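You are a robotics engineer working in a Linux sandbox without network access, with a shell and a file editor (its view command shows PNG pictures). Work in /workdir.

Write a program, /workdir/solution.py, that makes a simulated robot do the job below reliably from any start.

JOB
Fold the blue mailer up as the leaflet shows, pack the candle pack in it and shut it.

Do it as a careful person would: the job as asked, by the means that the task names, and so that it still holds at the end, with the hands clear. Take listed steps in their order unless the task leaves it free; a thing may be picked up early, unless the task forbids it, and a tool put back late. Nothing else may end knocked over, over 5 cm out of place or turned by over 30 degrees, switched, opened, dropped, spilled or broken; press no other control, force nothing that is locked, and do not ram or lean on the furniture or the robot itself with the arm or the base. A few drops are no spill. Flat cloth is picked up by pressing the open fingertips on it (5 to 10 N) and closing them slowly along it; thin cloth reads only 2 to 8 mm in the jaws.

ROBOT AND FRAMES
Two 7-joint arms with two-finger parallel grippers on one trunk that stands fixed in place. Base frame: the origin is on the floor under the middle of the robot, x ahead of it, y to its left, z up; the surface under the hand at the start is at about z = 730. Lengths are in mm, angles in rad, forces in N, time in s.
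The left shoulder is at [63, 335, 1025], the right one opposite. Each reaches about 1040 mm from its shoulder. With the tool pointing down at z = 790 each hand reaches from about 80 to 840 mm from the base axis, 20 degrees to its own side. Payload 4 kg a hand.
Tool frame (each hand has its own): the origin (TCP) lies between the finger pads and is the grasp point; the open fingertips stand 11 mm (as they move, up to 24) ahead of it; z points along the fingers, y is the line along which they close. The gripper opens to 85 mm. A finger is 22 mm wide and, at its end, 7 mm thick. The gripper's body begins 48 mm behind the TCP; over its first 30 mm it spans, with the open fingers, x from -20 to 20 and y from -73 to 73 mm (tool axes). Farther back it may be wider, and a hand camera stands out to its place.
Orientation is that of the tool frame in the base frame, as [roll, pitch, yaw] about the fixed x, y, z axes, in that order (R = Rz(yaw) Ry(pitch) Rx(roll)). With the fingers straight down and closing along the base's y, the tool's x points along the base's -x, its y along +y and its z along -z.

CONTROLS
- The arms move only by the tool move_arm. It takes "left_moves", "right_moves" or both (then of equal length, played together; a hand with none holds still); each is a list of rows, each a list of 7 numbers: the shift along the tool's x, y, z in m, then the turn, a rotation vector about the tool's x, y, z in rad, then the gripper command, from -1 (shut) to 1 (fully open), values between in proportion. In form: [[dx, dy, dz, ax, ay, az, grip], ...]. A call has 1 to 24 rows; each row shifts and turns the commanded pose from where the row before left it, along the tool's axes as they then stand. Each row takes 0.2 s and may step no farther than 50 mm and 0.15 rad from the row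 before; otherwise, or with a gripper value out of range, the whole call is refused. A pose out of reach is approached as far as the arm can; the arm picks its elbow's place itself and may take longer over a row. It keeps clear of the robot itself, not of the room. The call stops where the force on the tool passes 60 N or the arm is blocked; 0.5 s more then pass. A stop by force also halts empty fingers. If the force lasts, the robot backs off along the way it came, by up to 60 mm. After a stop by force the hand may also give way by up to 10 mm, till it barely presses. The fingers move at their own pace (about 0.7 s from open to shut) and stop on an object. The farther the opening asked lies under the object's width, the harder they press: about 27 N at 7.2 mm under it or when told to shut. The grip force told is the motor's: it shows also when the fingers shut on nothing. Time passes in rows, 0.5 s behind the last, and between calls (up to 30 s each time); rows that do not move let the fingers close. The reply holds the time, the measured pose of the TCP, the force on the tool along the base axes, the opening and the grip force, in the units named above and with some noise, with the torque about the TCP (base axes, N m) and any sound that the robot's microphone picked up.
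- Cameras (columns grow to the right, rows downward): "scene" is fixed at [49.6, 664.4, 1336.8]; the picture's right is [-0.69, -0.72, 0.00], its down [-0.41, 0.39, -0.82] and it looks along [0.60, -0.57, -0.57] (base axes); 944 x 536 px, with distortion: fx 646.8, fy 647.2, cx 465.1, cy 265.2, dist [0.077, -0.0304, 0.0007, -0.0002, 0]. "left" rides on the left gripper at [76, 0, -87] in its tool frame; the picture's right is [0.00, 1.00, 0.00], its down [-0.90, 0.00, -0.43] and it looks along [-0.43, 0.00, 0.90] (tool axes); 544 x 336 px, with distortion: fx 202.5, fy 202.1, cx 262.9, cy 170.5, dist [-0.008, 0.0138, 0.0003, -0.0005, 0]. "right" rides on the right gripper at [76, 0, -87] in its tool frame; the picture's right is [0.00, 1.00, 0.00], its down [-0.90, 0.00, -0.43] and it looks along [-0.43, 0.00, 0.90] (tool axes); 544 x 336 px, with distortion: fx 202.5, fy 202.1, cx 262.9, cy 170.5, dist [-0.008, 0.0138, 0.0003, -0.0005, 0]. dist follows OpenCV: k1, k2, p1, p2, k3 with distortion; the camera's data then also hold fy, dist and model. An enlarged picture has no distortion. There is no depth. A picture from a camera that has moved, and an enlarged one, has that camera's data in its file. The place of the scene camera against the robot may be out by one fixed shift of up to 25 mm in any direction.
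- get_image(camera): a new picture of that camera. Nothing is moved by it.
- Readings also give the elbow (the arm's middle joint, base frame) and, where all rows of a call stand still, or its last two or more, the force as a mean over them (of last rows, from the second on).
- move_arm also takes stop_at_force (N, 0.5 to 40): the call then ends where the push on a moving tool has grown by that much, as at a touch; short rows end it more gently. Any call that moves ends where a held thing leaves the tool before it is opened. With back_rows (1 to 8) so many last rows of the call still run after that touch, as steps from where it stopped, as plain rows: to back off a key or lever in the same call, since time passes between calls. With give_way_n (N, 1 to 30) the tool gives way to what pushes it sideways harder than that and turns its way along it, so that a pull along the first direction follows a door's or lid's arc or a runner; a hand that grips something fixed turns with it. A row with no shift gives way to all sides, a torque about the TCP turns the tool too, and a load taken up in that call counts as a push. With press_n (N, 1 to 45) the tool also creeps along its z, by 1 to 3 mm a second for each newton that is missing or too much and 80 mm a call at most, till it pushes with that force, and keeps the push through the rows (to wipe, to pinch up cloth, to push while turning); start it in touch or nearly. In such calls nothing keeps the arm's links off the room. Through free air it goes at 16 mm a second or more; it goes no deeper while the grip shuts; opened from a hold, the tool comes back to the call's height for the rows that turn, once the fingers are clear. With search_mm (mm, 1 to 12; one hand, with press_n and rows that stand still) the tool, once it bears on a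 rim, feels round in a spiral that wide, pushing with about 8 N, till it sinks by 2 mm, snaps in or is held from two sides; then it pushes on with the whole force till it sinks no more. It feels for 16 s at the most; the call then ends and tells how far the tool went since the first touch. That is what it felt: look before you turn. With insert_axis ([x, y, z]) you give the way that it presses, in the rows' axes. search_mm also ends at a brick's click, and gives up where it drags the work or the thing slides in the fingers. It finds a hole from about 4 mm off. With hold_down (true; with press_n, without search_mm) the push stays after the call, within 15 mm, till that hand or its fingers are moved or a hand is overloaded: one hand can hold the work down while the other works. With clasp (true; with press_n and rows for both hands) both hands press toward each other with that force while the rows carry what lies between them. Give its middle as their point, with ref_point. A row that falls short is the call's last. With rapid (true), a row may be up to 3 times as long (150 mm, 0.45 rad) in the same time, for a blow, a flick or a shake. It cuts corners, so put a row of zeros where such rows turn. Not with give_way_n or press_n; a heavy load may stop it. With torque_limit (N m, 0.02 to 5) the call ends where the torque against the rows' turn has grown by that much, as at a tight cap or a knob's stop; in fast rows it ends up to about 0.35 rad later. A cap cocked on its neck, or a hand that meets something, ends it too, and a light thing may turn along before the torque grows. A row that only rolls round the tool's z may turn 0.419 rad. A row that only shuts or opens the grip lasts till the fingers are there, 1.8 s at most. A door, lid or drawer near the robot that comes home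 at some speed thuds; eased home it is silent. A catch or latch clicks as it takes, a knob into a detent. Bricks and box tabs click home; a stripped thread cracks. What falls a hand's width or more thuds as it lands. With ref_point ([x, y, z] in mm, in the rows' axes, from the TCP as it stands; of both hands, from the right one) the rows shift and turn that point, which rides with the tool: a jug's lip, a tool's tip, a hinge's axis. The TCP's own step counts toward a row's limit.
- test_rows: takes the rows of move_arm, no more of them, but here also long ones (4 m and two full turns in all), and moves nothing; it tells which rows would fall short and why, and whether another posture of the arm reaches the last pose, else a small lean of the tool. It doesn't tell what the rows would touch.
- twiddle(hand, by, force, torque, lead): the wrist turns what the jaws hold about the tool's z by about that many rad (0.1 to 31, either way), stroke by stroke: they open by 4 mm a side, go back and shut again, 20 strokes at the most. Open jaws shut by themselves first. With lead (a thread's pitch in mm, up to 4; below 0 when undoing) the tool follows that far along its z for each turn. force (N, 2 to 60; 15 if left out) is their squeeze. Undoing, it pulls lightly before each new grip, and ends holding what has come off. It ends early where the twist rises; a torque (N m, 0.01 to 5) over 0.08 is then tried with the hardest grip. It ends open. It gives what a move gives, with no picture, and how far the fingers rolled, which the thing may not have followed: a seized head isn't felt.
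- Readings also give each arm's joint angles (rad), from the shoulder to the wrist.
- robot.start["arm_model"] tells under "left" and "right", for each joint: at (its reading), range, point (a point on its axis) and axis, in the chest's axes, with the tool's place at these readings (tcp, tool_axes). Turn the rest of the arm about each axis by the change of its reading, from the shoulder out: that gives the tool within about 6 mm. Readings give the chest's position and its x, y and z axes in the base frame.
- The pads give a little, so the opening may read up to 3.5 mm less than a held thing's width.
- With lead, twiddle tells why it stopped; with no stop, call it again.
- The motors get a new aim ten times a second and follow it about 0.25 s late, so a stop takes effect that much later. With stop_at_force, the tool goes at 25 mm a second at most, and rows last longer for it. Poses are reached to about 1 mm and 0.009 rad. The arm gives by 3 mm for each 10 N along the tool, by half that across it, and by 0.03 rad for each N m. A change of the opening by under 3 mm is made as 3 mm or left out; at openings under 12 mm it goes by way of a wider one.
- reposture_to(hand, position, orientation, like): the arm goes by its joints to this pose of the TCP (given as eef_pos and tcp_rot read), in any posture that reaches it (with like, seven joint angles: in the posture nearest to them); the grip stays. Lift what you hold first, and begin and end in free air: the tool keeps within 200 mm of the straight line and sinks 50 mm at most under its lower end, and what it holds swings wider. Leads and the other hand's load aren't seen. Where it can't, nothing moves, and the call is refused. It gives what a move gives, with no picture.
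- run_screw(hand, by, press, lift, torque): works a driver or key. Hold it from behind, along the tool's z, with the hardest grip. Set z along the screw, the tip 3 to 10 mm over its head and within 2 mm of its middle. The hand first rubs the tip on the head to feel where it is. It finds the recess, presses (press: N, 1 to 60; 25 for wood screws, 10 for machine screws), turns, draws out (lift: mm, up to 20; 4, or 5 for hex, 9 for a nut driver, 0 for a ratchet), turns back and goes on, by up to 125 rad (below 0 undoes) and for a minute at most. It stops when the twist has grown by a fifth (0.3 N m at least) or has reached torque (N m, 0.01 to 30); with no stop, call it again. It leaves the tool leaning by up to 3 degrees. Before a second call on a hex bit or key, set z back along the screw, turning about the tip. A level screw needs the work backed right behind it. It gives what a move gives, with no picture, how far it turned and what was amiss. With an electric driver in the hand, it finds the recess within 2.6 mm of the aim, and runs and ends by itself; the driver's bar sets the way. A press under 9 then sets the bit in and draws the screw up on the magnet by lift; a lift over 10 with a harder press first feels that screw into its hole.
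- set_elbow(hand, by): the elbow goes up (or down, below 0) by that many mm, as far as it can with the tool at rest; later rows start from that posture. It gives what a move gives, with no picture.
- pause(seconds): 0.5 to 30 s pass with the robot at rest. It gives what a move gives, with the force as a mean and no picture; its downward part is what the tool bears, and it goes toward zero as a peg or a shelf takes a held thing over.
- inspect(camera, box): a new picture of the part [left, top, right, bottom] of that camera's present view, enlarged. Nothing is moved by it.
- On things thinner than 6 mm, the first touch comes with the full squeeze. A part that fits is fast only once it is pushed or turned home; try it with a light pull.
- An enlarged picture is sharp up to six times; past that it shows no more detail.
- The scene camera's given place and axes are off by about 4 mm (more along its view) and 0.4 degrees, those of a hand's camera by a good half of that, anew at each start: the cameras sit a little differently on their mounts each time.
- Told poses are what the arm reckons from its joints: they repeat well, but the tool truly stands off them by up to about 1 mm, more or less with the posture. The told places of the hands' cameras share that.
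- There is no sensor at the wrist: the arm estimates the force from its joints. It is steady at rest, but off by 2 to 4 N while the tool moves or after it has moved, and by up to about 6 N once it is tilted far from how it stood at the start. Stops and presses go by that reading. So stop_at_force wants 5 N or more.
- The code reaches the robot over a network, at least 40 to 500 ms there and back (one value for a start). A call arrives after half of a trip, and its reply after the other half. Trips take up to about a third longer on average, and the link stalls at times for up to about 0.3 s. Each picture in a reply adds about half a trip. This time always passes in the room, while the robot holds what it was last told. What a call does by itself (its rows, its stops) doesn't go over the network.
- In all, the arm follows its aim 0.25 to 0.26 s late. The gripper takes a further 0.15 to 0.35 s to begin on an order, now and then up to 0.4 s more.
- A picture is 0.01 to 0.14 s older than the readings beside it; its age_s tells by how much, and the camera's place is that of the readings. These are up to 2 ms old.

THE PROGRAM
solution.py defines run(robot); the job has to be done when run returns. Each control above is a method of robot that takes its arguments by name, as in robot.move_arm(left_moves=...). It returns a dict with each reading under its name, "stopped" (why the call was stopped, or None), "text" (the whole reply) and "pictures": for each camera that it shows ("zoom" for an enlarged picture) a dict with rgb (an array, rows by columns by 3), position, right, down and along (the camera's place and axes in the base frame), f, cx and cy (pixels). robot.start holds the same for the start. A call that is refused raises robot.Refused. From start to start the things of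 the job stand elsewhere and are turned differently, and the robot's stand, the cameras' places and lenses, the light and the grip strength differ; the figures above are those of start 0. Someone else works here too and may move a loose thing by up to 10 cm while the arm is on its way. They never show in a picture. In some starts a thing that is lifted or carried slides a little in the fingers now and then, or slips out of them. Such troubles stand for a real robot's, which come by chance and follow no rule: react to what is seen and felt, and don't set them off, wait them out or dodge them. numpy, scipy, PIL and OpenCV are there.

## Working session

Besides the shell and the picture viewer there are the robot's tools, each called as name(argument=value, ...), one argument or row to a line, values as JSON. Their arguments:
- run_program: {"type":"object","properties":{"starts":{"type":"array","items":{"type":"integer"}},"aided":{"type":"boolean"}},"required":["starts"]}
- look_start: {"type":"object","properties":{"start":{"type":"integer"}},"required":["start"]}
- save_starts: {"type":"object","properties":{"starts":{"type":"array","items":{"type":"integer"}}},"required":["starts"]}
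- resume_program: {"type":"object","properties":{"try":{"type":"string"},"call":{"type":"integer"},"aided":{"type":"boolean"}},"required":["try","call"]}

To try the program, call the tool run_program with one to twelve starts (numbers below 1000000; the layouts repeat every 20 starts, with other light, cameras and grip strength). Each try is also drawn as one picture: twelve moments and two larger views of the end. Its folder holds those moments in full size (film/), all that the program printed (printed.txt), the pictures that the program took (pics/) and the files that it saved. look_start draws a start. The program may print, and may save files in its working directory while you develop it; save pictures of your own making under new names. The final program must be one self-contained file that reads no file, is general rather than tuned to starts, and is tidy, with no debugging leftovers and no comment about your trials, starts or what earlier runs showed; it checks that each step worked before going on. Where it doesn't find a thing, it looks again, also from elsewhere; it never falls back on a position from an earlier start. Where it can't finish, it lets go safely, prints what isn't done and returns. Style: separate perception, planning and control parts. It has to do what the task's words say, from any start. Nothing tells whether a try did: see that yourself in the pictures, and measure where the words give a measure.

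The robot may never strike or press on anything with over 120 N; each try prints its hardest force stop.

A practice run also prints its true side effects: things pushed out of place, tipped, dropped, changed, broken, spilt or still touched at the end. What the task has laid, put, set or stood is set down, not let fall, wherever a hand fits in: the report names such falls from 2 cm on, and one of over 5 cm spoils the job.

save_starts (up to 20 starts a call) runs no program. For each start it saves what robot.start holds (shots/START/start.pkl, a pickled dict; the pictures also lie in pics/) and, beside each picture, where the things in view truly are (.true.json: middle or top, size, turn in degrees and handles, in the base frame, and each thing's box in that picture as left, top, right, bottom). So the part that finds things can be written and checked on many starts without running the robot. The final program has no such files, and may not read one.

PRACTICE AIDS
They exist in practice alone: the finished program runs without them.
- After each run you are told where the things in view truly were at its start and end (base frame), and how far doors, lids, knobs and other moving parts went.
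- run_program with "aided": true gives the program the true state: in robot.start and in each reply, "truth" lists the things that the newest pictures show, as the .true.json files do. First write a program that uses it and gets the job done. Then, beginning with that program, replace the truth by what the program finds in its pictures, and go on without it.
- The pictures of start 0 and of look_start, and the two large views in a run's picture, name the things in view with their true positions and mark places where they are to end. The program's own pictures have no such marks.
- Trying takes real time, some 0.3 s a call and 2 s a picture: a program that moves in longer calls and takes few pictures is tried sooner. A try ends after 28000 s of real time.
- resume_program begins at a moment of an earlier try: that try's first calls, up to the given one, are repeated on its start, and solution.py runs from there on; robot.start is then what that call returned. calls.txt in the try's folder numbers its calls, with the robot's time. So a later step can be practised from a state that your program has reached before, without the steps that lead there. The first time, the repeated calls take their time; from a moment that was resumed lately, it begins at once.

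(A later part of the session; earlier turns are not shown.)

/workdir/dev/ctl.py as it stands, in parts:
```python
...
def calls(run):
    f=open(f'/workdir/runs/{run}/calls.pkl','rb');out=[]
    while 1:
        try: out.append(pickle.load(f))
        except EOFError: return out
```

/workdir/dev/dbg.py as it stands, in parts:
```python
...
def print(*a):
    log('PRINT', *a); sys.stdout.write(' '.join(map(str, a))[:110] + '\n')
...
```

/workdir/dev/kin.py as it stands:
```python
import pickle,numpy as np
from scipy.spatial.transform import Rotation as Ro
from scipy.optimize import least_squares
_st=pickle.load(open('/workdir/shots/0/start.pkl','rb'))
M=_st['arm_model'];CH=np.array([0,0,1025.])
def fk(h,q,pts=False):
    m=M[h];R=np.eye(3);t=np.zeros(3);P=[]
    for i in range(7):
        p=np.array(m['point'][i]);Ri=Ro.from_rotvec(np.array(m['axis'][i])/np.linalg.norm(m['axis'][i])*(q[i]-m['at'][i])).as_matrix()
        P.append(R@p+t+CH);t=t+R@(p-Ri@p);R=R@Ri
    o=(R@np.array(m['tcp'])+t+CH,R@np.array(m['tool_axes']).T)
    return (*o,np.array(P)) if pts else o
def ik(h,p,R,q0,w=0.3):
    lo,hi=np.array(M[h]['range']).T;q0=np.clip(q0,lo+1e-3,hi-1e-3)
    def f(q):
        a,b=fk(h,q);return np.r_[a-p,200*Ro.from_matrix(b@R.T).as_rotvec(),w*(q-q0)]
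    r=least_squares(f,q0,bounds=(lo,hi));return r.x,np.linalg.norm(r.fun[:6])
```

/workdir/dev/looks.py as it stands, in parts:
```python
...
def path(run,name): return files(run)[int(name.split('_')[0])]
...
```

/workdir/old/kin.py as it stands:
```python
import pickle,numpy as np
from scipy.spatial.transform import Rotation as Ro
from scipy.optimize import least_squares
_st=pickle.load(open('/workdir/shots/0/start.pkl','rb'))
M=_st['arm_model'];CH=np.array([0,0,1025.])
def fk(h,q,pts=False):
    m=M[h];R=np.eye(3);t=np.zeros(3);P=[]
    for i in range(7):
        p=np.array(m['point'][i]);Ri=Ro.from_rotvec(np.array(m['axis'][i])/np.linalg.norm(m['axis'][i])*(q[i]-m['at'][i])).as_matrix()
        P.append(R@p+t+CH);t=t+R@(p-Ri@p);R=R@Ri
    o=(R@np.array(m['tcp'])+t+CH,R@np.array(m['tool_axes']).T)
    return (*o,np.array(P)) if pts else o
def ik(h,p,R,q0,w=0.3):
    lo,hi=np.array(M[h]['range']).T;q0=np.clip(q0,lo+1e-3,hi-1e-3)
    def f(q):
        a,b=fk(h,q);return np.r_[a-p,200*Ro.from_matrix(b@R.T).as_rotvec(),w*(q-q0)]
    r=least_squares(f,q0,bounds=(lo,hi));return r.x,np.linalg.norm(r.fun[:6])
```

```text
truly, parts that move: blue mailer left back ear turns from 90 (shut) to 0 (open) degrees: 0 at the start, -30.3 to 161.5 on the way, 89.5 at the end; blue mailer left lid wing turns from 90 (shut) to 0 (open) degrees: 0 at the start, -7.8 to 97.2 on the way, 88.8 at the end; blue mailer left wall top turns from 90 (shut) to 0 (open) degrees: 0 at the start, 0 to 98.9 on the way, 90 at the end; blue mailer left inner wall turns from 90 (shut) to 0 (open) degrees: 0 at the start, 0 to 111.1 on the way, 89.3 at the end; blue mailer left outer wall turns from 90 (shut) to 0 (open) degrees: -0 at the start, -0 to 90.6 on the way, 89.5 at the end; blue mailer lid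 turns from 90 (shut) to 0 (open) degrees: -0 at the start, -3.5 to 91.3 on the way, 91.3 at the end; blue mailer back wall turns from 90 (shut) to 0 (open) degrees: -0 at the start, -0.1 to 148.7 on the way, 91.2 at the end; blue mailer left front ear turns from 90 (shut) to 0 (open) degrees: -0 at the start, -39.2 to 168.4 on the way, 89.5 at the end
Could not find the mailer: it found no way there; nothing moved
The mailer is folded, packed and shut.

start 216: the program ran to its end; ended at 686 s after 389 calls; force stops 0; side effects: none; picture: runs/045_start216/film.png
truly, at the start (base frame, mm): blue mailer middle [391.0, 165.0, 731.0], turned -96.0 degrees; candle pack middle [570.0, -129.0, 748.0], turned 64.0 degrees; blue mailer inside top [395.0, 164.0, 733.0], turned -96.0 degrees; link bar middle [512.0, 463.0, 748.0], turned -90.0 degrees; blue mailer left back ear middle [486.0, 272.0, 731.0], turned to 0.0 degrees (shut 90.0, open 0.0); blue mailer left lid wing middle [569.0, 250.0, 731.0], turned to 0.0 degrees (shut 90.0, open 0.0); link bar middle [512.0, 503.0, 748.0], turned -90.0 degrees; blue mailer left inner wall middle [412.0, 348.0, 731.0], turned to 0.0 degrees (shut 90.0, open 0.0); blue mailer left wall top middle [408.0, 318.0, 731.0], turned to 0.0 degrees (shut 90.0, open 0.0); slat clip middle [542.0, 553.0, 781.0], turned -90.0 degrees; blue mailer left outer wall middle [405.0, 287.0, 731.0], turned to -0.0 degrees (shut 90.0, open 0.0); slat clip middle [482.0, 553.0, 781.0], turned -90.0 degrees; slat clip middle [422.0, 553.0, 781.0], turned -90.0 degrees; louvre handle middle [604.0, 593.0, 776.0], turned 90.0 degrees; blue mailer lid middle [557.0, 146.0, 731.0], turned to -0.0 degrees (shut 90.0, open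 0.0); blue mailer back wall middle [475.0, 155.0, 731.0], turned to -0.0 degrees (shut 90.0, open 0.0)
truly, at the end (base frame, mm): cooker leg middle [550.0, -265.0, 798.0], turned -90.0 degrees; cooker leg middle [505.0, -265.0, 798.0], turned -90.0 degrees; cooker leg middle [595.0, -265.0, 798.0], turned -90.0 degrees; cooker leg middle [460.0, -265.0, 798.0], turned -90.0 degrees; blue mailer right wall top middle [565.0, -18.0, 787.0], turned to 86.0 degrees (shut 90.0, open 0.0); blue mailer left wall top middle [571.0, 168.0, 786.0], turned to 93.1 degrees (shut 90.0, open 0.0); blue mailer right outer wall middle [565.0, -21.0, 759.0], turned to 89.5 degrees (shut 90.0, open 0.0); blue mailer left outer wall middle [571.0, 171.0, 759.0], turned to 89.5 degrees (shut 90.0, open 0.0); blue mailer right lid wing middle [566.0, -10.0, 764.0], turned to 88.8 degrees (shut 90.0, open 0.0); blue mailer right inner wall middle [566.0, -14.0, 760.0], turned to 93.2 degrees (shut 90.0, open 0.0); blue mailer left lid wing middle [571.0, 160.0, 764.0], turned to 88.8 degrees (shut 90.0, open 0.0); blue mailer left inner wall middle [571.0, 164.0, 759.0], turned to 86.2 degrees (shut 90.0, open 0.0); link bar middle [512.0, 463.0, 748.0], turned -90.0 degrees; blue mailer lid middle [568.0, 75.0, 784.0], turned to 91.2 degrees (shut 90.0, open 0.0); link bar middle [512.0, 503.0, 748.0], turned -90.0 degrees; blue mailer front wall middle [511.0, 77.0, 759.0], turned to 89.2 degrees (shut 90.0, open 0.0)
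truly, parts that move: blue mailer left back ear turns from 90 (shut) to 0 (open) degrees: 0 at the start, -29.4 to 160.1 on the way, 89.5 at the end; blue mailer left lid wing turns from 90 (shut) to 0 (open) degrees: 0 at the start, -8 to 96.3 on the way, 88.8 at the end; blue mailer left inner wall turns from 90 (shut) to 0 (open) degrees: 0 at the start, 0 to 102.4 on the way, 86.2 at the end; blue mailer left wall top turns from 90 (shut) to 0 (open) degrees: 0 at the start, 0 to 98.5 on the way, 93.1 at the end; blue mailer left outer wall turns from 90 (shut) to 0 (open) degrees: -0 at the start, -0 to 89.8 on the way, 89.5 at the end; blue mailer lid turns from 90 (shut) to 0 (open) degrees: -0 at the start, -4.2 to 91.2 on the way, 91.2 at the end; blue mailer back wall turns from 90 (shut) to 0 (open) degrees: -0 at the start, -0 to 146.9 on the way, 91.3 at the end; blue mailer left front ear turns from 90 (shut) to 0 (open) degrees: -0 at the start, -29.1 to 168.2 on the way, 89.5 at the end
Could not slide the blank into reach: it is not in its place
Could not slide the blank into reach: it is not in its place
Could not slide the blank into reach: it is not in its place
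The mailer is folded, packed and shut.

start 217: the program ran to its end; ended at 585 s after 295 calls; force stops 0; side effects: none; picture: runs/045_start217/film.png
truly, at the start (base frame, mm): blue mailer middle [427.0, 119.0, 731.0], turned -90.0 degrees; candle pack middle [581.0, -192.0, 748.0], turned 155.0 degrees; blue mailer inside top [431.0, 119.0, 733.0], turned -90.0 degrees; blue mailer left front ear middle [345.0, 237.0, 731.0], turned to -0.0 degrees (shut 90.0, open 0.0); blue mailer front wall middle [343.0, 119.0, 731.0], turned to 0.0 degrees (shut 90.0, open 0.0); blue mailer left outer wall middle [428.0, 242.0, 731.0], turned to -0.0 degrees (shut 90.0, open 0.0); blue mailer left wall top middle [428.0, 273.0, 731.0], turned to 0.0 degrees (shut 90.0, open 0.0); blue mailer left inner wall middle [428.0, 304.0, 731.0], turned to 0.0 degrees (shut 90.0, open 0.0); blue mailer left back ear middle [510.0, 236.0, 731.0], turned to 0.0 degrees (shut 90.0, open 0.0); cooker leg middle [460.0, -315.0, 798.0], turned -90.0 degrees; blue mailer right front ear middle [343.0, 2.0, 731.0], turned to -0.0 degrees (shut 90.0, open 0.0); cooker leg middle [505.0, -315.0, 798.0], turned -90.0 degrees; blue mailer back wall middle [511.0, 118.0, 731.0], turned to -0.0 degrees (shut 90.0, open 0.0); cooker leg middle [550.0, -315.0, 798.0], turned -90.0 degrees; blue mailer right outer wall middle [426.0, -5.0, 731.0], turned to -0.0 degrees (shut 90.0, open 0.0); blue mailer right inner wall middle [425.0, -66.0, 731.0], turned to 0.0 degrees (shut 90.0, open 0.0)
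truly, at the end (base frame, mm): cooker leg middle [505.0, -315.0, 798.0], turned -90.0 degrees; cooker leg middle [550.0, -315.0, 798.0], turned -90.0 degrees; cooker leg middle [460.0, -315.0, 798.0], turned -90.0 degrees; cooker leg middle [595.0, -315.0, 798.0], turned -90.0 degrees; blue mailer right wall top middle [552.0, -63.0, 787.0], turned to 85.5 degrees (shut 90.0, open 0.0); blue mailer left wall top middle [557.0, 123.0, 787.0], turned to 90.3 degrees (shut 90.0, open 0.0); blue mailer right outer wall middle [552.0, -66.0, 759.0], turned to 89.5 degrees (shut 90.0, open 0.0); blue mailer left outer wall middle [558.0, 126.0, 759.0], turned to 89.5 degrees (shut 90.0, open 0.0); blue mailer right lid wing middle [552.0, -55.0, 764.0], turned to 88.8 degrees (shut 90.0, open 0.0); blue mailer right inner wall middle [552.0, -59.0, 760.0], turned to 93.8 degrees (shut 90.0, open 0.0); blue mailer left lid wing middle [557.0, 115.0, 764.0], turned to 88.8 degrees (shut 90.0, open 0.0); blue mailer left inner wall middle [557.0, 119.0, 759.0], turned to 89.0 degrees (shut 90.0, open 0.0); link bar middle [512.0, 413.0, 748.0], turned -90.0 degrees; blue mailer lid middle [555.0, 30.0, 784.0], turned to 91.1 degrees (shut 90.0, open 0.0); link bar middle [512.0, 453.0, 748.0], turned -90.0 degrees; blue mailer front wall middle [498.0, 32.0, 759.0], turned to 89.1 degrees (shut 90.0, open 0.0)
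truly, parts that move: blue mailer left front ear turns from 90 (shut) to 0 (open) degrees: -0 at the start, -34.3 to 169 on the way, 89.5 at the end; blue mailer front wall turns from 90 (shut) to 0 (open) degrees: 0 at the start, 0 to 148.3 on the way, 89.1 at the end; blue mailer left outer wall turns from 90 (shut) to 0 (open) degrees: -0 at the start, -0 to 90.4 on the way, 89.5 at the end; blue mailer left wall top turns from 90 (shut) to 0 (open) degrees: 0 at the start, 0 to 98.7 on the way, 90.3 at the end; blue mailer left inner wall turns from 90 (shut) to 0 (open) degrees: 0 at the start, 0 to 108.6 on the way, 89 at the end; blue mailer left back ear turns from 90 (shut) to 0 (open) degrees: 0 at the start, -30.8 to 159.7 on the way, 89.5 at the end; blue mailer right front ear turns from 90 (shut) to 0 (open) degrees: -0 at the start, -34.3 to 168.8 on the way, 89.5 at the end; blue mailer back wall turns from 90 (shut) to 0 (open) degrees: -0 at the start, -0 to 147.8 on the way, 91.4 at the end
The mailer is folded, packed and shut.

start 222: the program ran to its end; ended at 546 s after 296 calls; force stops 0; side effects: none; picture: runs/045_start222/film.png
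truly, at the start (base frame, mm): blue mailer middle [374.0, -99.0, 731.0], turned -76.0 degrees; candle pack middle [567.0, -274.0, 748.0], turned 18.0 degrees; blue mailer inside top [378.0, -98.0, 733.0], turned -76.0 degrees; blue mailer left back ear middle [426.0, 35.0, 731.0], turned to 0.0 degrees (shut 90.0, open 0.0); blue mailer left lid wing middle [511.0, 43.0, 731.0], turned to 0.0 degrees (shut 90.0, open 0.0); cooker leg middle [460.0, -365.0, 798.0], turned -90.0 degrees; cooker leg middle [505.0, -365.0, 798.0], turned -90.0 degrees; blue mailer back wall middle [456.0, -78.0, 731.0], turned to -0.0 degrees (shut 90.0, open 0.0); blue mailer left outer wall middle [344.0, 21.0, 731.0], turned to -0.0 degrees (shut 90.0, open 0.0); cooker leg middle [550.0, -365.0, 798.0], turned -90.0 degrees; blue mailer lid middle [536.0, -59.0, 731.0], turned to -0.0 degrees (shut 90.0, open 0.0); blue mailer left wall top middle [337.0, 51.0, 731.0], turned to 0.0 degrees (shut 90.0, open 0.0); blue mailer left inner wall middle [329.0, 80.0, 731.0], turned to 0.0 degrees (shut 90.0, open 0.0); cooker top middle [537.0, -517.0, 744.0], turned -90.0 degrees; cooker leg middle [595.0, -365.0, 798.0], turned -90.0 degrees; filler strainer middle [377.0, -535.0, 746.0], turned -90.0 degrees
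truly, at the end (base frame, mm): blue mailer right wall top middle [549.0, -81.0, 787.0], turned to 87.1 degrees (shut 90.0, open 0.0); blue mailer left wall top middle [553.0, 104.0, 787.0], turned to 85.4 degrees (shut 90.0, open 0.0); cooker leg middle [505.0, -365.0, 798.0], turned -90.0 degrees; cooker leg middle [550.0, -365.0, 798.0], turned -90.0 degrees; cooker leg middle [460.0, -365.0, 798.0], turned -90.0 degrees; blue mailer right outer wall middle [549.0, -84.0, 759.0], turned to 89.5 degrees (shut 90.0, open 0.0); blue mailer left outer wall middle [553.0, 108.0, 759.0], turned to 89.5 degrees (shut 90.0, open 0.0); cooker leg middle [595.0, -365.0, 798.0], turned -90.0 degrees; blue mailer right lid wing middle [549.0, -73.0, 764.0], turned to 88.8 degrees (shut 90.0, open 0.0); blue mailer right inner wall middle [549.0, -77.0, 760.0], turned to 92.2 degrees (shut 90.0, open 0.0); blue mailer left lid wing middle [553.0, 96.0, 764.0], turned to 88.8 degrees (shut 90.0, open 0.0); blue mailer left inner wall middle [553.0, 100.0, 760.0], turned to 93.9 degrees (shut 90.0, open 0.0); link bar middle [512.0, 363.0, 748.0], turned -90.0 degrees; link bar middle [512.0, 403.0, 748.0], turned -90.0 degrees; blue mailer lid middle [552.0, 12.0, 784.0], turned to 91.3 degrees (shut 90.0, open 0.0); slat clip middle [542.0, 453.0, 781.0], turned -90.0 degrees
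truly, parts that move: blue mailer left back ear turns from 90 (shut) to 0 (open) degrees: 0 at the start, -30.2 to 160.1 on the way, 89.5 at the end; blue mailer left lid wing turns from 90 (shut) to 0 (open) degrees: 0 at the start, -8.3 to 96.7 on the way, 88.8 at the end; blue mailer back wall turns from 90 (shut) to 0 (open) degrees: -0 at the start, -0.1 to 148.5 on the way, 91.2 at the end; blue mailer left outer wall turns from 90 (shut) to 0 (open) degrees: -0 at the start, -0 to 90.2 on the way, 89.5 at the end; blue mailer lid turns from 90 (shut) to 0 (open) degrees: -0 at the start, -3.7 to 91.3 on the way, 91.3 at the end; blue mailer left wall top turns from 90 (shut) to 0 (open) degrees: 0 at the start, 0 to 98.3 on the way, 85.4 at the end; blue mailer left inner wall turns from 90 (shut) to 0 (open) degrees: 0 at the start, 0 to 109.6 on the way, 93.9 at the end; blue mailer right outer wall turns from 90 (shut) to 0 (open) degrees: -0 at the start, -0.1 to 90.1 on the way, 89.5 at the end
The mailer is folded, packed and shut.

start 223: the program ran to its end; ended at 559 s after 294 calls; force stops 0; side effects: none; picture: runs/045_start223/film.png
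truly, at the start (base frame, mm): blue mailer middle [426.0, 18.0, 731.0], turned 6.0 degrees; candle pack middle [496.0, -152.0, 748.0], turned 175.0 degrees; blue mailer inside top [426.0, 22.0, 733.0], turned 6.0 degrees; cooker leg middle [460.0, -315.0, 798.0], turned -90.0 degrees; cooker leg middle [505.0, -315.0, 798.0], turned -90.0 degrees; cooker leg middle [550.0, -315.0, 798.0], turned -90.0 degrees; cooker leg middle [595.0, -315.0, 798.0], turned -90.0 degrees; blue mailer right lid wing middle [514.0, 195.0, 731.0], turned to 0.0 degrees (shut 90.0, open 0.0); blue mailer right back ear middle [535.0, 112.0, 731.0], turned to 0.0 degrees (shut 90.0, open 0.0); blue mailer lid middle [410.0, 184.0, 731.0], turned to -0.0 degrees (shut 90.0, open 0.0); blue mailer tuck flap middle [402.0, 262.0, 731.0], turned to -0.0 degrees (shut 90.0, open 0.0); blue mailer back wall middle [418.0, 102.0, 731.0], turned to -0.0 degrees (shut 90.0, open 0.0); wick knob middle [377.0, -355.0, 739.0], turned 90.0 degrees; blue mailer right outer wall middle [549.0, 30.0, 731.0], turned to -0.0 degrees (shut 90.0, open 0.0); blue mailer right wall top middle [580.0, 33.0, 731.0], turned to 0.0 degrees (shut 90.0, open 0.0); blue mailer right inner wall middle [610.0, 36.0, 731.0], turned to 0.0 degrees (shut 90.0, open 0.0)
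truly, at the end (base frame, mm): cooker leg middle [505.0, -315.0, 798.0], turned -90.0 degrees; cooker leg middle [550.0, -315.0, 798.0], turned -90.0 degrees; cooker leg middle [460.0, -315.0, 798.0], turned -90.0 degrees; cooker leg middle [595.0, -315.0, 798.0], turned -90.0 degrees; blue mailer left wall top middle [552.0, 105.0, 787.0], turned to 90.0 degrees (shut 90.0, open 0.0); blue mailer right wall top middle [549.0, -80.0, 787.0], turned to 90.0 degrees (shut 90.0, open 0.0); blue mailer left outer wall middle [552.0, 108.0, 759.0], turned to 89.5 degrees (shut 90.0, open 0.0); blue mailer right outer wall middle [549.0, -84.0, 759.0], turned to 89.5 degrees (shut 90.0, open 0.0); blue mailer left lid wing middle [552.0, 97.0, 764.0], turned to 88.8 degrees (shut 90.0, open 0.0); blue mailer right lid wing middle [549.0, -72.0, 764.0], turned to 88.8 degrees (shut 90.0, open 0.0); blue mailer left inner wall middle [552.0, 101.0, 759.0], turned to 89.3 degrees (shut 90.0, open 0.0); blue mailer right inner wall middle [549.0, -76.0, 759.0], turned to 89.3 degrees (shut 90.0, open 0.0); link bar middle [512.0, 413.0, 748.0], turned -90.0 degrees; blue mailer lid middle [550.0, 12.0, 784.0], turned to 91.1 degrees (shut 90.0, open 0.0); wick knob middle [377.0, -355.0, 739.0], turned 90.0 degrees; blue mailer front wall middle [493.0, 13.0, 759.0], turned to 89.1 degrees (shut 90.0, open 0.0)
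truly, parts that move: blue mailer right lid wing turns from 90 (shut) to 0 (open) degrees: 0 at the start, -0.2 to 94.8 on the way, 88.8 at the end; blue mailer right back ear turns from 90 (shut) to 0 (open) degrees: 0 at the start, -13.5 to 160.3 on the way, 89.5 at the end; blue mailer lid turns from 90 (shut) to 0 (open) degrees: -0 at the start, -3.4 to 91.1 on the way, 91.1 at the end; blue mailer tuck flap turns from 90 (shut) to 0 (open) degrees: -0 at the start, -0 to 118.7 on the way, 88.5 at the end; blue mailer back wall turns from 90 (shut) to 0 (open) degrees: -0 at the start, -0.2 to 147.7 on the way, 91.4 at the end; blue mailer right outer wall turns from 90 (shut) to 0 (open) degrees: -0 at the start, -0 to 90.2 on the way, 89.5 at the end; blue mailer right wall top turns from 90 (shut) to 0 (open) degrees: 0 at the start, -0.1 to 98.9 on the way, 90 at the end; blue mailer right inner wall turns from 90 (shut) to 0 (open) degrees: 0 at the start, -0.1 to 110.2 on the way, 89.3 at the end
The mailer is folded, packed and shut.

start 232: the program ran to its end; ended at 555 s after 296 calls; force stops 0; side effects: none; picture: runs/045_start232/film.png
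truly, at the start (base frame, mm): blue mailer middle [456.0, 127.0, 731.0], turned -124.0 degrees; candle pack middle [452.0, -130.0, 748.0], turned 8.0 degrees; blue mailer inside top [459.0, 125.0, 733.0], turned -124.0 degrees; blue mailer left outer wall middle [525.0, 230.0, 731.0], turned to -0.0 degrees (shut 90.0, open 0.0); blue mailer left front ear middle [453.0, 271.0, 731.0], turned to -0.0 degrees (shut 90.0, open 0.0); blue mailer left wall top middle [542.0, 256.0, 731.0], turned to 0.0 degrees (shut 90.0, open 0.0); cooker leg middle [510.0, -215.0, 798.0], turned -90.0 degrees; blue mailer left inner wall middle [559.0, 281.0, 731.0], turned to 0.0 degrees (shut 90.0, open 0.0); blue mailer left back ear middle [590.0, 179.0, 731.0], turned to 0.0 degrees (shut 90.0, open 0.0); cooker leg middle [555.0, -215.0, 798.0], turned -90.0 degrees; blue mailer front wall middle [387.0, 174.0, 731.0], turned to 0.0 degrees (shut 90.0, open 0.0); cooker leg middle [600.0, -215.0, 798.0], turned -90.0 degrees; blue mailer back wall middle [526.0, 81.0, 731.0], turned to -0.0 degrees (shut 90.0, open 0.0); blue mailer right back ear middle [460.0, -16.0, 731.0], turned to 0.0 degrees (shut 90.0, open 0.0); blue mailer right lid wing middle [537.0, -53.0, 731.0], turned to 0.0 degrees (shut 90.0, open 0.0); blue mailer right inner wall middle [353.0, -26.0, 731.0], turned to 0.0 degrees (shut 90.0, open 0.0)
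truly, at the end (base frame, mm): cooker leg middle [510.0, -215.0, 798.0], turned -90.0 degrees; cooker leg middle [555.0, -215.0, 798.0], turned -90.0 degrees; cooker leg middle [600.0, -215.0, 798.0], turned -90.0 degrees; cooker leg middle [645.0, -215.0, 798.0], turned -90.0 degrees; blue mailer right wall top middle [557.0, -52.0, 787.0], turned to 83.7 degrees (shut 90.0, open 0.0); blue mailer left wall top middle [561.0, 133.0, 786.0], turned to 92.5 degrees (shut 90.0, open 0.0); blue mailer right outer wall middle [557.0, -56.0, 759.0], turned to 89.5 degrees (shut 90.0, open 0.0); blue mailer left outer wall middle [561.0, 136.0, 759.0], turned to 89.5 degrees (shut 90.0, open 0.0); blue mailer right lid wing middle [558.0, -45.0, 764.0], turned to 88.8 degrees (shut 90.0, open 0.0); blue mailer right inner wall middle [557.0, -49.0, 760.0], turned to 95.5 degrees (shut 90.0, open 0.0); blue mailer left lid wing middle [561.0, 125.0, 764.0], turned to 88.8 degrees (shut 90.0, open 0.0); blue mailer left inner wall middle [561.0, 129.0, 759.0], turned to 86.8 degrees (shut 90.0, open 0.0); wick knob middle [427.0, -255.0, 739.0], turned 90.0 degrees; filler cap middle [427.0, -320.0, 741.0], turned 90.0 degrees; blue mailer lid middle [560.0, 40.0, 784.0], turned to 91.1 degrees (shut 90.0, open 0.0); cooker top middle [587.0, -367.0, 744.0], turned -90.0 degrees
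truly, parts that move: blue mailer left outer wall turns from 90 (shut) to 0 (open) degrees: -0 at the start, -0 to 90.5 on the way, 89.5 at the end; blue mailer left front ear turns from 90 (shut) to 0 (open) degrees: -0 at the start, -42.2 to 169.4 on the way, 89.5 at the end; blue mailer left wall top turns from 90 (shut) to 0 (open) degrees: 0 at the start, 0 to 98.3 on the way, 92.5 at the end; blue mailer left inner wall turns from 90 (shut) to 0 (open) degrees: 0 at the start, 0 to 109.2 on the way, 86.8 at the end; blue mailer left back ear turns from 90 (shut) to 0 (open) degrees: 0 at the start, -30.8 to 159.7 on the way, 89.5 at the end; blue mailer front wall turns from 90 (shut) to 0 (open) degrees: 0 at the start, 0 to 150.1 on the way, 89.2 at the end; blue mailer back wall turns from 90 (shut) to 0 (open) degrees: -0 at the start, -0 to 148 on the way, 91.3 at the end; blue mailer right back ear turns from 90 (shut) to 0 (open) degrees: 0 at the start, -13.5 to 161 on the way, 89.5 at the end
The mailer is folded, packed and shut.

start 239: the program ran to its end; ended at 563 s after 304 calls; force stops 0; side effects: none; picture: runs/045_start239/film.png
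truly, at the start (base frame, mm): blue mailer middle [505.0, 204.0, 731.0], turned 8.0 degrees; candle pack middle [581.0, -12.0, 748.0], turned 10.0 degrees; blue mailer inside top [505.0, 208.0, 733.0], turned 8.0 degrees; blue mailer left back ear middle [378.0, 270.0, 731.0], turned to 0.0 degrees (shut 90.0, open 0.0); blue mailer left outer wall middle [383.0, 187.0, 731.0], turned to -0.0 degrees (shut 90.0, open 0.0); blue mailer left wall top middle [352.0, 182.0, 731.0], turned to -0.0 degrees (shut 90.0, open 0.0); blue mailer left lid wing middle [378.0, 355.0, 731.0], turned to 0.0 degrees (shut 90.0, open 0.0); blue mailer left inner wall middle [322.0, 178.0, 731.0], turned to -0.0 degrees (shut 90.0, open 0.0); blue mailer back wall middle [493.0, 287.0, 731.0], turned to -0.0 degrees (shut 90.0, open 0.0); blue mailer lid middle [482.0, 369.0, 731.0], turned to -0.0 degrees (shut 90.0, open 0.0); blue mailer left front ear middle [401.0, 106.0, 731.0], turned to -0.0 degrees (shut 90.0, open 0.0); cooker leg middle [510.0, -215.0, 798.0], turned -90.0 degrees; cooker leg middle [555.0, -215.0, 798.0], turned -90.0 degrees; blue mailer front wall middle [517.0, 121.0, 731.0], turned to 0.0 degrees (shut 90.0, open 0.0); cooker leg middle [600.0, -215.0, 798.0], turned -90.0 degrees; blue mailer tuck flap middle [471.0, 447.0, 731.0], turned to -0.0 degrees (shut 90.0, open 0.0)
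truly, at the end (base frame, mm): cooker leg middle [555.0, -215.0, 798.0], turned -90.0 degrees; cooker leg middle [510.0, -215.0, 798.0], turned -90.0 degrees; cooker leg middle [600.0, -215.0, 798.0], turned -90.0 degrees; cooker leg middle [645.0, -215.0, 798.0], turned -90.0 degrees; blue mailer left wall top middle [572.0, 176.0, 786.0], turned to 93.3 degrees (shut 90.0, open 0.0); blue mailer right wall top middle [571.0, -9.0, 787.0], turned to 84.2 degrees (shut 90.0, open 0.0); blue mailer left outer wall middle [572.0, 180.0, 759.0], turned to 89.5 degrees (shut 90.0, open 0.0); blue mailer right outer wall middle [571.0, -12.0, 759.0], turned to 89.5 degrees (shut 90.0, open 0.0); blue mailer right front ear middle [539.0, -9.0, 758.0], turned to 89.5 degrees (shut 90.0, open 0.0); blue mailer left lid wing middle [572.0, 169.0, 764.0], turned to 88.8 degrees (shut 90.0, open 0.0); blue mailer right lid wing middle [572.0, -1.0, 764.0], turned to 88.8 degrees (shut 90.0, open 0.0); blue mailer left inner wall middle [572.0, 173.0, 759.0], turned to 86.0 degrees (shut 90.0, open 0.0); blue mailer right inner wall middle [571.0, -5.0, 760.0], turned to 95.0 degrees (shut 90.0, open 0.0); wick knob middle [427.0, -255.0, 739.0], turned 90.0 degrees; blue mailer lid middle [572.0, 84.0, 784.0], turned to 91.4 degrees (shut 90.0, open 0.0); link bar middle [562.0, 513.0, 748.0], turned -90.0 degrees
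truly, parts that move: blue mailer left back ear turns from 90 (shut) to 0 (open) degrees: 0 at the start, -30.3 to 159.5 on the way, 89.5 at the end; blue mailer left outer wall turns from 90 (shut) to 0 (open) degrees: -0 at the start, -0 to 90.6 on the way, 89.5 at the end; blue mailer left wall top turns from 90 (shut) to 0 (open) degrees: -0 at the start, -0 to 98.6 on the way, 93.3 at the end; blue mailer left lid wing turns from 90 (shut) to 0 (open) degrees: 0 at the start, -8.1 to 95.7 on the way, 88.8 at the end; blue mailer left inner wall turns from 90 (shut) to 0 (open) degrees: -0 at the start, -0 to 109.3 on the way, 86 at the end; blue mailer back wall turns from 90 (shut) to 0 (open) degrees: -0 at the start, -0 to 148 on the way, 91.1 at the end; blue mailer lid turns from 90 (shut) to 0 (open) degrees: -0 at the start, -4.9 to 91.4 on the way, 91.4 at the end; blue mailer left front ear turns from 90 (shut) to 0 (open) degrees: -0 at the start, -47.4 to 169.4 on the way, 89.5 at the end
The mailer is folded, packed and shut.
```

```bash
cd /workdir; cp -r src old/src3; sed -n 1,12p runs/045_start215/log.txt | cut -c1-220; echo; awk '/raise_back/{exit} {print}' runs/045_start216/log.txt | grep -v " set_ " | cut -c1-260 | grep -E "look|PRINT|slide_blank|pack " | head -70
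```

```text
[1] find_mailer:953 repo t=11 L(210,-29,240) F(-1,-0,1) w85.0 q[-58,71,-112,108,48,79,33,1165] 
[2] find_mailer:953 set_ t=12 L(210,-30,240) F(-2,0,1) w85.0 q[-56,76,-117,108,52,84,29,1133] 
REFUSED reposture_to it found no way there; nothing moved
PRINT Could not find the mailer: it found no way there; nothing moved
[3] let_go:938  t=13 L(211,-31,239) F(-1,0,2) w85.0 q[-56,76,-117,108,52,84,29,1133] 
[4] let_go:938  t=14 R(210,-30,241) F(2,1,0) w85.0 q[-48,32,-71,110,2,49,161,1386] 
[5] let_go:939 set_ t=17 R(210,-30,240) F(1,-1,0) w85.0 q[-44,70,-112,110,54,73,108,1177] 
[6] find_mailer:953  t=18 L(210,-30,240) F(-1,0,1) w85.0 q[-56,76,-117,108,52,83,28,1135] 
[7] find_mailer:953 repo t=24 R(210,-30,240) F(2,1,0) w85.0 q[-45,67,-109,110,51,70,21,1198] 
   look find_mailer:955 [472.9 121.9 -73.8] moved None q0.92 2.0s err[ 1.3 -1.1 -0.1] 
[10] survey:1039  t=29 L(146,40,170) F(-0,-0,-0) q[-41,77,-110,99,64,99,95,1127] R(123,-38,170) F(0,-2,-1) q[-5,72,-99,84,67,90,78,1163] 
[13] survey:1039  t=34 L(124,118,170) F(1,0,0) q[-41,66,-85,81,45,81,-12,1204] R(146,39,170) F(0,0,-0) q[-10,65,-80,73,47,73,-33,1211] 

   look find_mailer:955 [391.1 164.6 -96.3] moved None q0.96 1.9s err[0.1 0.1 0.2] 
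   pack find_pack:970 [ 569.7 -128.7   64.3] clear err[-0.3  0.3  0.3]
[18] slide_blank:1048  t=35 L(206,-53,189) F(-2,-1,3) q[-77,81,-115,112,48,89,46,1099] 
[20] slide_blank:1048  t=38 R(212,-6,190) F(1,-0,-0) q[-31,57,-97,120,56,50,3,1259] 
   look slide_blank:1049 [391.  165.  -96.3] moved [-0.4 -0.1 -0. ] q0.94 0.2s err[-0.3 -0.2  0.1] 
   look take_ear:1076 [390.5 164.5 -96.4] moved [ 0.5 -0.4 -0. ] q0.87 0.2s err[ 0.2 -0.6  0.1] 
   look take_ear:1078 [391.2 165.1 -96.3] moved [-0.7  0.6  0. ] q0.89 0.2s err[ 0.4 -0.5  0.1] 
[38] slide_blank:1053  t=68 L(92,68,32) F(-1,-1,4) w3.2 q[-34,81,-93,124,93,86,-85,1096] -> bm=(1,0,2|0,1) bw=25 fw=1
[39] slide_blank:1054  t=70 L(107,136,33) F(-1,-1,3) w2.8 q[-33,83,-88,129,116,87,-97,1080] -> bm=(-8,79,3|6,1) bw=27
[40] slide_blank:1058  t=74 L(101,72,28) F(-2,-1,2) w22.0 q[-46,94,-99,98,80,79,-44,1003] -> bm=(-9,-31,2|-6,0) bw=10 lbe=55 lfe=1 lid=1 lwt=1 tf=2
[41] slide_blank:1059  t=75 L(146,67,128) F(-1,-1,1) w22.0 q[-50,85,-107,94,70,87,-40,1067] -> bm=(-9,-32,2|-5,0) lbe=54 rfe=1
[42] slide_blank:1060 repo t=80 L(210,-30,190) F(-2,-1,2) w22.0 q[-67,79,-109,98,52,89,51,1111] 
[43] slide_blank:1060  t=82 R(210,-31,190) F(2,-0,-0) q[-27,69,-101,105,62,65,10,1180] 
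   look slide_blank:1061 [448.  174.1 -95.4] moved [ -9.5 -32.   -5.4] q0.83 5.4s back=12 lbe=54 err[-0.2 -0.3  0.1] 
PRINT Could not slide the blank into reach: it is not in its place
   look find_mailer:955 [448.3 174.1 -95.3] moved [-0.   0.3  0. ] q0.86 3.1s back=11 lbe=54 err[-0.2 -0.   0.1] 
   pack find_pack:970 [ 569.1 -129.2   64.9] clear err[-0.9 -0.2  0.9]
[56] slide_blank:1048  t=102 L(206,-50,190) F(-1,0,2) w38.0 q[-72,79,-111,103,50,89,51,1108] 
[57] slide_blank:1048  t=105 R(212,-10,190) F(1,-0,-1) w16.0 q[-29,56,-90,110,50,50,15,1264] 
   look slide_blank:1049 [448.1 174.  -95.3] moved [ 0.1 -0.2 -0. ] q0.83 0.3s err[-0.1 -0.3  0.1] 
   look take_ear:1069 [448.2 174.1 -95.3] moved [-0.1  0.1  0.1] q0.86 0.3s err[-0.  -0.3  0.1] 
[68] slide_blank:1053  t=119 L(92,68,31) F(-1,0,4) w3.2 q[-29,55,-62,115,80,49,-73,1268] -> bm=(0,0,1|0,0) bw=25 lbe=90 lid=0 tf=1
[69] slide_blank:1054  t=121 L(90,82,34) F(-2,-0,2) w3.2 q[-25,55,-58,129,116,52,-114,1269] -> bm=(7,22,2|4,1) bw=26
[70] slide_blank:1058  t=124 L(101,73,28) F(-1,-1,1) w22.0 q[-47,76,-77,98,62,56,-34,1134] -> bm=(-4,-28,1|-4,0) bw=11 lbe=55 lid=2 tf=2
[71] slide_blank:1059  t=126 L(146,66,128) F(-1,-1,2) w22.0 q[-53,69,-86,94,52,67,-28,1185] 
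[72] slide_blank:1060 repo t=130 L(210,-30,189) F(-0,-1,2) w22.0 q[-67,79,-109,98,52,89,51,1110] 
[73] slide_blank:1060  t=131 R(210,-29,189) F(1,0,-1) w16.0 q[-27,72,-103,105,64,67,9,1163] 
   look slide_blank:1061 [451.6 169.4 -93.7] moved [ -4.8 -28.4  -3.7] q0.81 2.2s back=12 lbe=55 err[-0.  -0.1  0.1] 
PRINT Could not slide the blank into reach: it is not in its place
   look find_mailer:955 [451.5 169.4 -93.7] moved [ 0.  -0.1  0. ] q0.84 3.0s back=12 lbe=55 err[-0.  -0.2  0.1] 
   pack find_pack:970 [ 569.  -129.1   64.7] clear err[-1.  -0.1  0.7]
[86] slide_blank:1048  t=147 L(207,-43,190) F(-1,-2,2) w38.0 q[-71,80,-111,103,50,89,51,1107] 
[87] slide_blank:1048  t=149 R(211,-17,190) F(1,0,-0) w32.0 q[-29,56,-89,110,50,50,17,1264] 
   look slide_blank:1049 [451.4 169.5 -93.7] moved [-0.  -0.1 -0. ] q0.81 0.3s err[-0.1 -0.3  0.1] 
   look take_ear:1069 [451.4 169.4 -93.6] moved [0.1 0.  0.1] q0.85 0.2s err[ 0.  -0.4  0.1] 
[98] slide_blank:1053  t=164 L(92,68,32) F(-1,0,3) w3.2 q[-29,56,-62,114,79,50,-74,1265] -> bm=(1,1,2|1,0) bw=25 lbe=90 lid=0 tf=1
[99] slide_blank:1054  t=166 L(93,82,34) F(-1,-2,2) w3.2 q[-26,55,-58,129,116,52,-114,1268] -> bm=(3,20,3|4,1) bw=28
[100] slide_blank:1058  t=169 L(100,73,28) F(-1,-2,1) w22.0 q[-47,76,-77,98,61,56,-34,1135] -> bm=(-6,-26,1|-5,0) bw=12 lbe=56 lid=1 tf=2
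[101] slide_blank:1059  t=170 L(146,67,128) F(-2,-1,1) w22.0 q[-53,69,-86,94,52,68,-28,1182] 
[102] slide_blank:1060 repo t=175 L(210,-30,190) F(-1,-1,1) w22.0 q[-67,79,-110,98,52,89,51,1109] 
[103] slide_blank:1060  t=176 R(210,-30,189) F(2,-1,-0) w32.0 q[-27,71,-103,105,64,67,9,1166] 
   look slide_blank:1061 [453.5 170.9 -94.7] moved [ -6.3 -26.5  -4.7] q0.79 2.9s back=13 lbe=56 err[-0.1 -0.2  0.1] 
PRINT Could not slide the blank into reach: it is not in its place
   look find_mailer:955 [453.3 171.  -94.7] moved [-0.1 -0.2 -0. ] q0.85 2.9s back=13 lbe=56 err[-0.2 -0.3  0.2] 
   pack find_pack:970 [ 569.2 -128.8   64.6] clear err[-0.8  0.2  0.6]
[116] slide_blank:1048  t=192 L(207,-48,191) F(-1,-1,1) w38.0 q[-71,80,-111,102,51,89,51,1107] 
[117] slide_blank:1048  t=194 R(212,-13,189) F(2,0,-0) w48.0 q[-29,56,-89,110,49,49,17,1265] 
   look slide_blank:1049 [453.4 170.8 -94.7] moved [0.2 0.  0. ] q0.80 0.3s err[ 0.  -0.3  0.2] 
   look take_ear:1069 [453.3 171.  -94.6] moved [-0.1 -0.1  0.1] q0.85 0.2s err[-0.  -0.4  0.3] 
[128] slide_blank:1053  t=209 L(92,68,32) F(-1,-1,3) w3.2 q[-31,59,-67,113,81,54,-73,1243] -> bm=(1,2,2|1,0) bw=26 lbe=90 lid=0 tf=1
[129] slide_blank:1054  t=211 L(92,79,34) F(-1,-2,3) w3.2 q[-28,59,-63,129,114,56,-111,1249] -> bm=(4,22,2|5,1) bw=33
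[130] slide_blank:1058  t=214 L(101,73,28) F(-1,-1,2) w22.0 q[-47,78,-81,98,65,59,-36,1115] -> bm=(-2,-18,1|-2,0) bw=13 lbe=57 lid=2 tf=2
[131] slide_blank:1059  t=215 L(147,66,128) F(-1,-1,2) w22.0 q[-53,72,-90,94,55,71,-30,1164] 
[132] slide_blank:1060 repo t=220 L(210,-30,190) F(-1,-2,0) w22.0 q[-66,81,-112,98,54,91,49,1094] 
[134] slide_blank:1060  t=222 R(210,-29,189) F(2,0,-1) w48.0 q[-27,71,-102,105,64,66,9,1167] 
   look slide_blank:1061 [461.7 167.1 -91.8] moved [ -2.5 -18.3  -1.8] q0.79 2.8s back=15 lbe=57 err[ 0.1 -0.3  0. ] 
   look take_ear:1069 [461.8 167.3 -91.8] moved [-0.2  0.1  0. ] q0.84 0.2s err[-0.1 -0.1  0.1] 
```

```bash
cd /workdir && cat > dev/t1.py <<'E'
import sys; sys.path.insert(0,'/workdir/dev')
from ctl import *
C=calls(sys.argv[1])
for n in map(int,sys.argv[2:]):
    name,kw,r=C[n-1]
    print(n,name,{k:(len(v) if isinstance(v,list) else v) for k,v in kw.items()}); print(r['text'][:900]); print(r['stopped'])
E
python3 dev/t1.py 045_start216 39 69; grep -h "slide_blank:1054\|slide_blank:1058\|look slide_blank:1061" runs/045_*/log.txt | cut -c1-170
```

```text
39 move_arm {'left_moves': 6}
time: 70.3
left_eef_pos: [526.5, 256.5, 784.3]
left_tcp_rot: [3.138, -0.513, 0.002]
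left_ft_force: [-1.3, -1.3, 2.7]
left_torque: [-0.02, 0.2, -0.06]
left_opening: 2.8
left_gripper_force: 15.3
left_joint angles: [-0.583, 1.454, -1.531, 2.244, 2.016, 1.52, -1.696]
left_elbow: [402.1, 569.1, 1080.0]
right_eef_pos: [361.3, -56.8, 941.1]
right_tcp_rot: [-3.139, -0.523, 1.567]
right_ft_force: [-1.7, -2.4, -0.5]
right_torque: [0.32, -0.22, -0.07]
right_opening: 0.0
right_gripper_force: 16.1
right_joint angles: [-0.511, 1.119, -1.806, 2.089, 1.096, 1.012, -0.065]
right_elbow: [381.0, -526.0, 1214.0]
left joints allow a turn about the tool's z of: [6.283, -1.571]
chest position: [-0.1, 0.0, 1024.8]
chest axes: [[1.0, 0.0, 0.0001], [0.0, 1.0, 0.0], [-0.0001, 0.0, 1.0]]
None
69 move_arm {'left_moves': 6}
time: 120.7
left_eef_pos: [526.3, 256.5, 784.7]
left_tcp_rot: [-3.136, -0.518, -0.005]
left_ft_force: [-0.7, -2.2, 2.3]
left_torque: [0.26, 0.22, -0.01]
left_opening: 3.2
left_gripper_force: 15.0
left_joint angles: [-0.443, 0.965, -1.009, 2.251, 2.018, 0.904, -1.99]
left_elbow: [366.1, 485.1, 1268.9]
right_eef_pos: [418.9, -48.2, 940.3]
right_tcp_rot: [-3.14, -0.526, 1.567]
right_ft_force: [-0.8, -1.4, -0.9]
right_torque: [0.31, -0.1, -0.17]
right_opening: 16.0
right_gripper_force: 0.1
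right_joint angles: [-0.463, 1.211, -1.794, 1.922, 1.126, 1.119, 0.058]
right_elbow: [404.9, -516.1, 1178.8]
left joints allow a turn about the tool's z of: [6.283, -1.571]
chest position: [-0.1, 0.0, 1024.8]
chest axes: [[1.0, 0.0, 0.0], [0.0, 1.0, 0.0], [0.0, 0.0, 1.0]]
None
[39] slide_blank:1054  t=70 L(66,155,33) F(2,0,2) w3.2 q[-14,81,-84,119,113,89,-107,1100] -> bm=(8,75,2|-15,1) bw=44
[40] slide_blank:1058  t=74 L(102,72,28) F(-1,-1,-0) w22.0 q[-32,92,-97,97,84,74,-56,1015] -> bm=(1,0,2|0,0) bw=16 lbe=55
   look slide_blank:1061 [489.6  47.8 -90.3] moved [ 1.1 -0.4 -0.3] q0.80 2.2s back=16 lbe=54 err[ 0.5 -0.3  0. ] 
[38] slide_blank:1054  t=81 L(50,142,34) F(0,-1,0) w3.1 q[-37,82,-87,132,116,83,-93,1089] -> bm=(-9,41,2|-36,1) bw=43
[39] slide_blank:1058  t=85 L(101,73,28) F(-2,0,-1) w22.1 q[-47,94,-100,98,79,80,-39,1000] -> bm=(0,1,2|0,0) bw=16 lbe=55
   look slide_blank:1061 [460.5 173.2 -95.3] moved [ 0.9  0.5 -0.3] q0.85 2.7s back=16 lbe=53 err[ 0.3  0.2 -0.1] 
[39] slide_blank:1054  t=72 L(110,156,33) F(1,-1,1) w2.6 q[-30,82,-86,126,116,86,-99,1091] -> bm=(-12,107,2|7,0) bw=44
[40] slide_blank:1058  t=76 L(101,72,28) F(1,-0,0) w22.1 q[-43,93,-98,97,80,77,-45,1011] -> bm=(0,-2,2|0,0) bw=21 lbe=53 lid=3
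   look slide_blank:1061 [483.7 143.1 -90.1] moved [-0.2 -6.3 -0.1] q0.86 2.9s back=22 lbe=53 err[-0.5  0.6 -0.1] 
[42] slide_blank:1054  t=80 L(65,98,33) F(-0,-1,3) w3.2 q[-26,81,-85,125,115,85,-102,1100] -> bm=(9,18,2|-16,1) bw=44
[43] slide_blank:1058  t=84 L(102,73,27) F(0,1,1) w21.9 q[-41,92,-97,97,80,75,-47,1018] -> bm=(1,0,2|0,0) bw=16 lbe=54
   look slide_blank:1061 [489.2 121.5 -89.9] moved [ 0.4 -0.8  0.1] q0.91 2.3s back=16 lbe=54 err[-0.  -1.3 -0. ] 
[39] slide_blank:1054  t=70 L(107,136,33) F(-1,-1,3) w2.8 q[-33,83,-88,129,116,87,-97,1080] -> bm=(-8,79,3|6,1) bw=27
[40] slide_blank:1058  t=74 L(101,72,28) F(-2,-1,2) w22.0 q[-46,94,-99,98,80,79,-44,1003] -> bm=(-9,-31,2|-6,0) bw=10 lbe=55 lfe=1 lid=1 lwt=1 tf=2
   look slide_blank:1061 [448.  174.1 -95.4] moved [ -9.5 -32.   -5.4] q0.83 5.4s back=12 lbe=54 err[-0.2 -0.3  0.1] 
[69] slide_blank:1054  t=121 L(90,82,34) F(-2,-0,2) w3.2 q[-25,55,-58,129,116,52,-114,1269] -> bm=(7,22,2|4,1) bw=26
[70] slide_blank:1058  t=124 L(101,73,28) F(-1,-1,1) w22.0 q[-47,76,-77,98,62,56,-34,1134] -> bm=(-4,-28,1|-4,0) bw=11 lbe=55 lid=2 tf=2
   look slide_blank:1061 [451.6 169.4 -93.7] moved [ -4.8 -28.4  -3.7] q0.81 2.2s back=12 lbe=55 err[-0.  -0.1  0.1] 
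[99] slide_blank:1054  t=166 L(93,82,34) F(-1,-2,2) w3.2 q[-26,55,-58,129,116,52,-114,1268] -> bm=(3,20,3|4,1) bw=28
[100] slide_blank:1058  t=169 L(100,73,28) F(-1,-2,1) w22.0 q[-47,76,-77,98,61,56,-34,1135] -> bm=(-6,-26,1|-5,0) bw=12 lbe=56 lid=1 tf=2
   look slide_blank:1061 [453.5 170.9 -94.7] moved [ -6.3 -26.5  -4.7] q0.79 2.9s back=13 lbe=56 err[-0.1 -0.2  0.1] 
[129] slide_blank:1054  t=211 L(92,79,34) F(-1,-2,3) w3.2 q[-28,59,-63,129,114,56,-111,1249] -> bm=(4,22,2|5,1) bw=33
[130] slide_blank:1058  t=214 L(101,73,28) F(-1,-1,2) w22.0 q[-47,78,-81,98,65,59,-36,1115] -> bm=(-2,-18,1|-2,0) bw=13 lbe=57 lid=2 tf=2
   look slide_blank:1061 [461.7 167.1 -91.8] moved [ -2.5 -18.3  -1.8] q0.79 2.8s back=15 lbe=57 err[ 0.1 -0.3  0. ] 
[39] slide_blank:1054  t=74 L(93,121,34) F(2,-1,2) w2.8 q[-26,83,-87,125,115,88,-101,1085] -> bm=(1,60,2|0,0) bw=40 fw=1
[40] slide_blank:1058  t=77 L(101,73,27) F(-0,1,-0) w22.0 q[-41,94,-99,97,82,77,-48,1003] -> bm=(-1,-14,2|-1,0) bw=16 lbe=53 lid=2 tf=1
   look slide_blank:1061 [476.2 119.1 -90.9] moved [  0.1 -13.8  -0.9] q0.81 3.5s back=18 lbe=52 err[ 0.3  0.6 -0. ] 
[39] slide_blank:1054  t=69 L(134,213,33) F(1,-1,0) w3.2 q[-6,78,-81,113,111,86,-110,1117] -> bm=(-57,135,2|-13,0) bw=44
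[40] slide_blank:1058  t=72 L(101,73,27) F(-1,-1,-1) w22.1 q[-25,92,-97,95,86,74,-62,1014] -> bm=(1,0,2|0,0) bw=21 lbe=53 lid=2
   look slide_blank:1061 [490.   -9.4 -89.7] moved [ 0.2 -0.   0.3] q0.85 2.3s back=22 lbe=52 err[-0.8 -0.1 -0. ] 
[38] slide_blank:1054  t=72 L(-142,200,34) F(1,-0,1) w3.2 q[-28,76,-81,126,114,80,78,1130] -> bm=(75,113,2|-94,1) bw=42
[39] slide_blank:1058  t=75 L(102,72,29) F(-1,-1,1) w22.0 q[-43,91,-96,97,79,74,135,1025] -> bm=(-1,-2,2|-1,1) bw=20 lbe=55 lid=1
   look slide_blank:1061 [487.8 137.8 -90.8] moved [-1.  -2.2 -0.8] q0.85 2.4s back=21 lbe=55 err[ 0.2  0.1 -0.1] 
[39] slide_blank:1054  t=79 L(79,167,34) F(0,-0,0) w3.2 q[-35,83,-87,130,116,84,-92,1083] -> bm=(-17,78,2|-24,1) bw=44
[40] slide_blank:1058  t=83 L(102,73,28) F(0,2,-1) w22.0 q[-45,93,-98,96,78,79,-37,1010] -> bm=(1,-1,1|0,0) bw=19 lbe=53
   look slide_blank:1061 [467.8 165.3 -95.2] moved [ 1.  -2.1 -0.2] q0.84 2.7s back=19 lbe=53 err[-0.2 -0.6  0. ] 
[39] slide_blank:1054  t=69 L(152,9,34) F(-1,-2,4) w3.2 q[-32,82,-86,127,116,85,-98,1093] -> bm=(-41,11,1|35,0) bw=43
[40] slide_blank:1058  t=72 L(101,73,28) F(1,0,-0) w22.0 q[-45,93,-98,96,79,77,-43,1012] -> bm=(0,-3,1|0,0) bw=16 lbe=54
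   look slide_blank:1061 [486.3 157.5 -90.3] moved [ 0.8 -3.7 -0.3] q0.77 2.5s back=15 lbe=54 err[ 0.1 -0.2 -0. ] 
[38] slide_blank:1054  t=70 L(69,177,34) F(-1,0,1) w2.9 q[-12,81,-86,125,113,93,-114,1094] -> bm=(12,105,2|-9,0) bw=44 fw=1
[39] slide_blank:1058  t=73 L(101,73,28) F(-1,-1,-1) w22.1 q[-35,91,-95,105,84,72,-62,1025] -> bm=(1,-10,2|0,0) bw=21 lbe=54 lid=2 tf=1
   look slide_blank:1061 [440.   45.9 -90.1] moved [  1.6 -10.   -0.1] q0.83 2.7s back=22 lbe=54 err[-0.  -0.3  0.1] 
[38] slide_blank:1054  t=67 L(-12,86,34) F(-1,2,1) w2.6 q[-42,86,-91,136,116,87,90,1058] -> bm=(-66,8,2|-103,0) bw=44 fw=1
[39] slide_blank:1058  t=70 L(102,72,28) F(1,1,1) w22.1 q[-52,93,-98,101,76,79,145,1012] -> bm=(1,-1,2|0,0) bw=16 lbe=55
   look slide_blank:1061 [439.4 204.1 -94.6] moved [ 0.5 -0.6  0.4] q0.90 2.2s back=16 lbe=55 err[-0.   0.4  0.1] 
```

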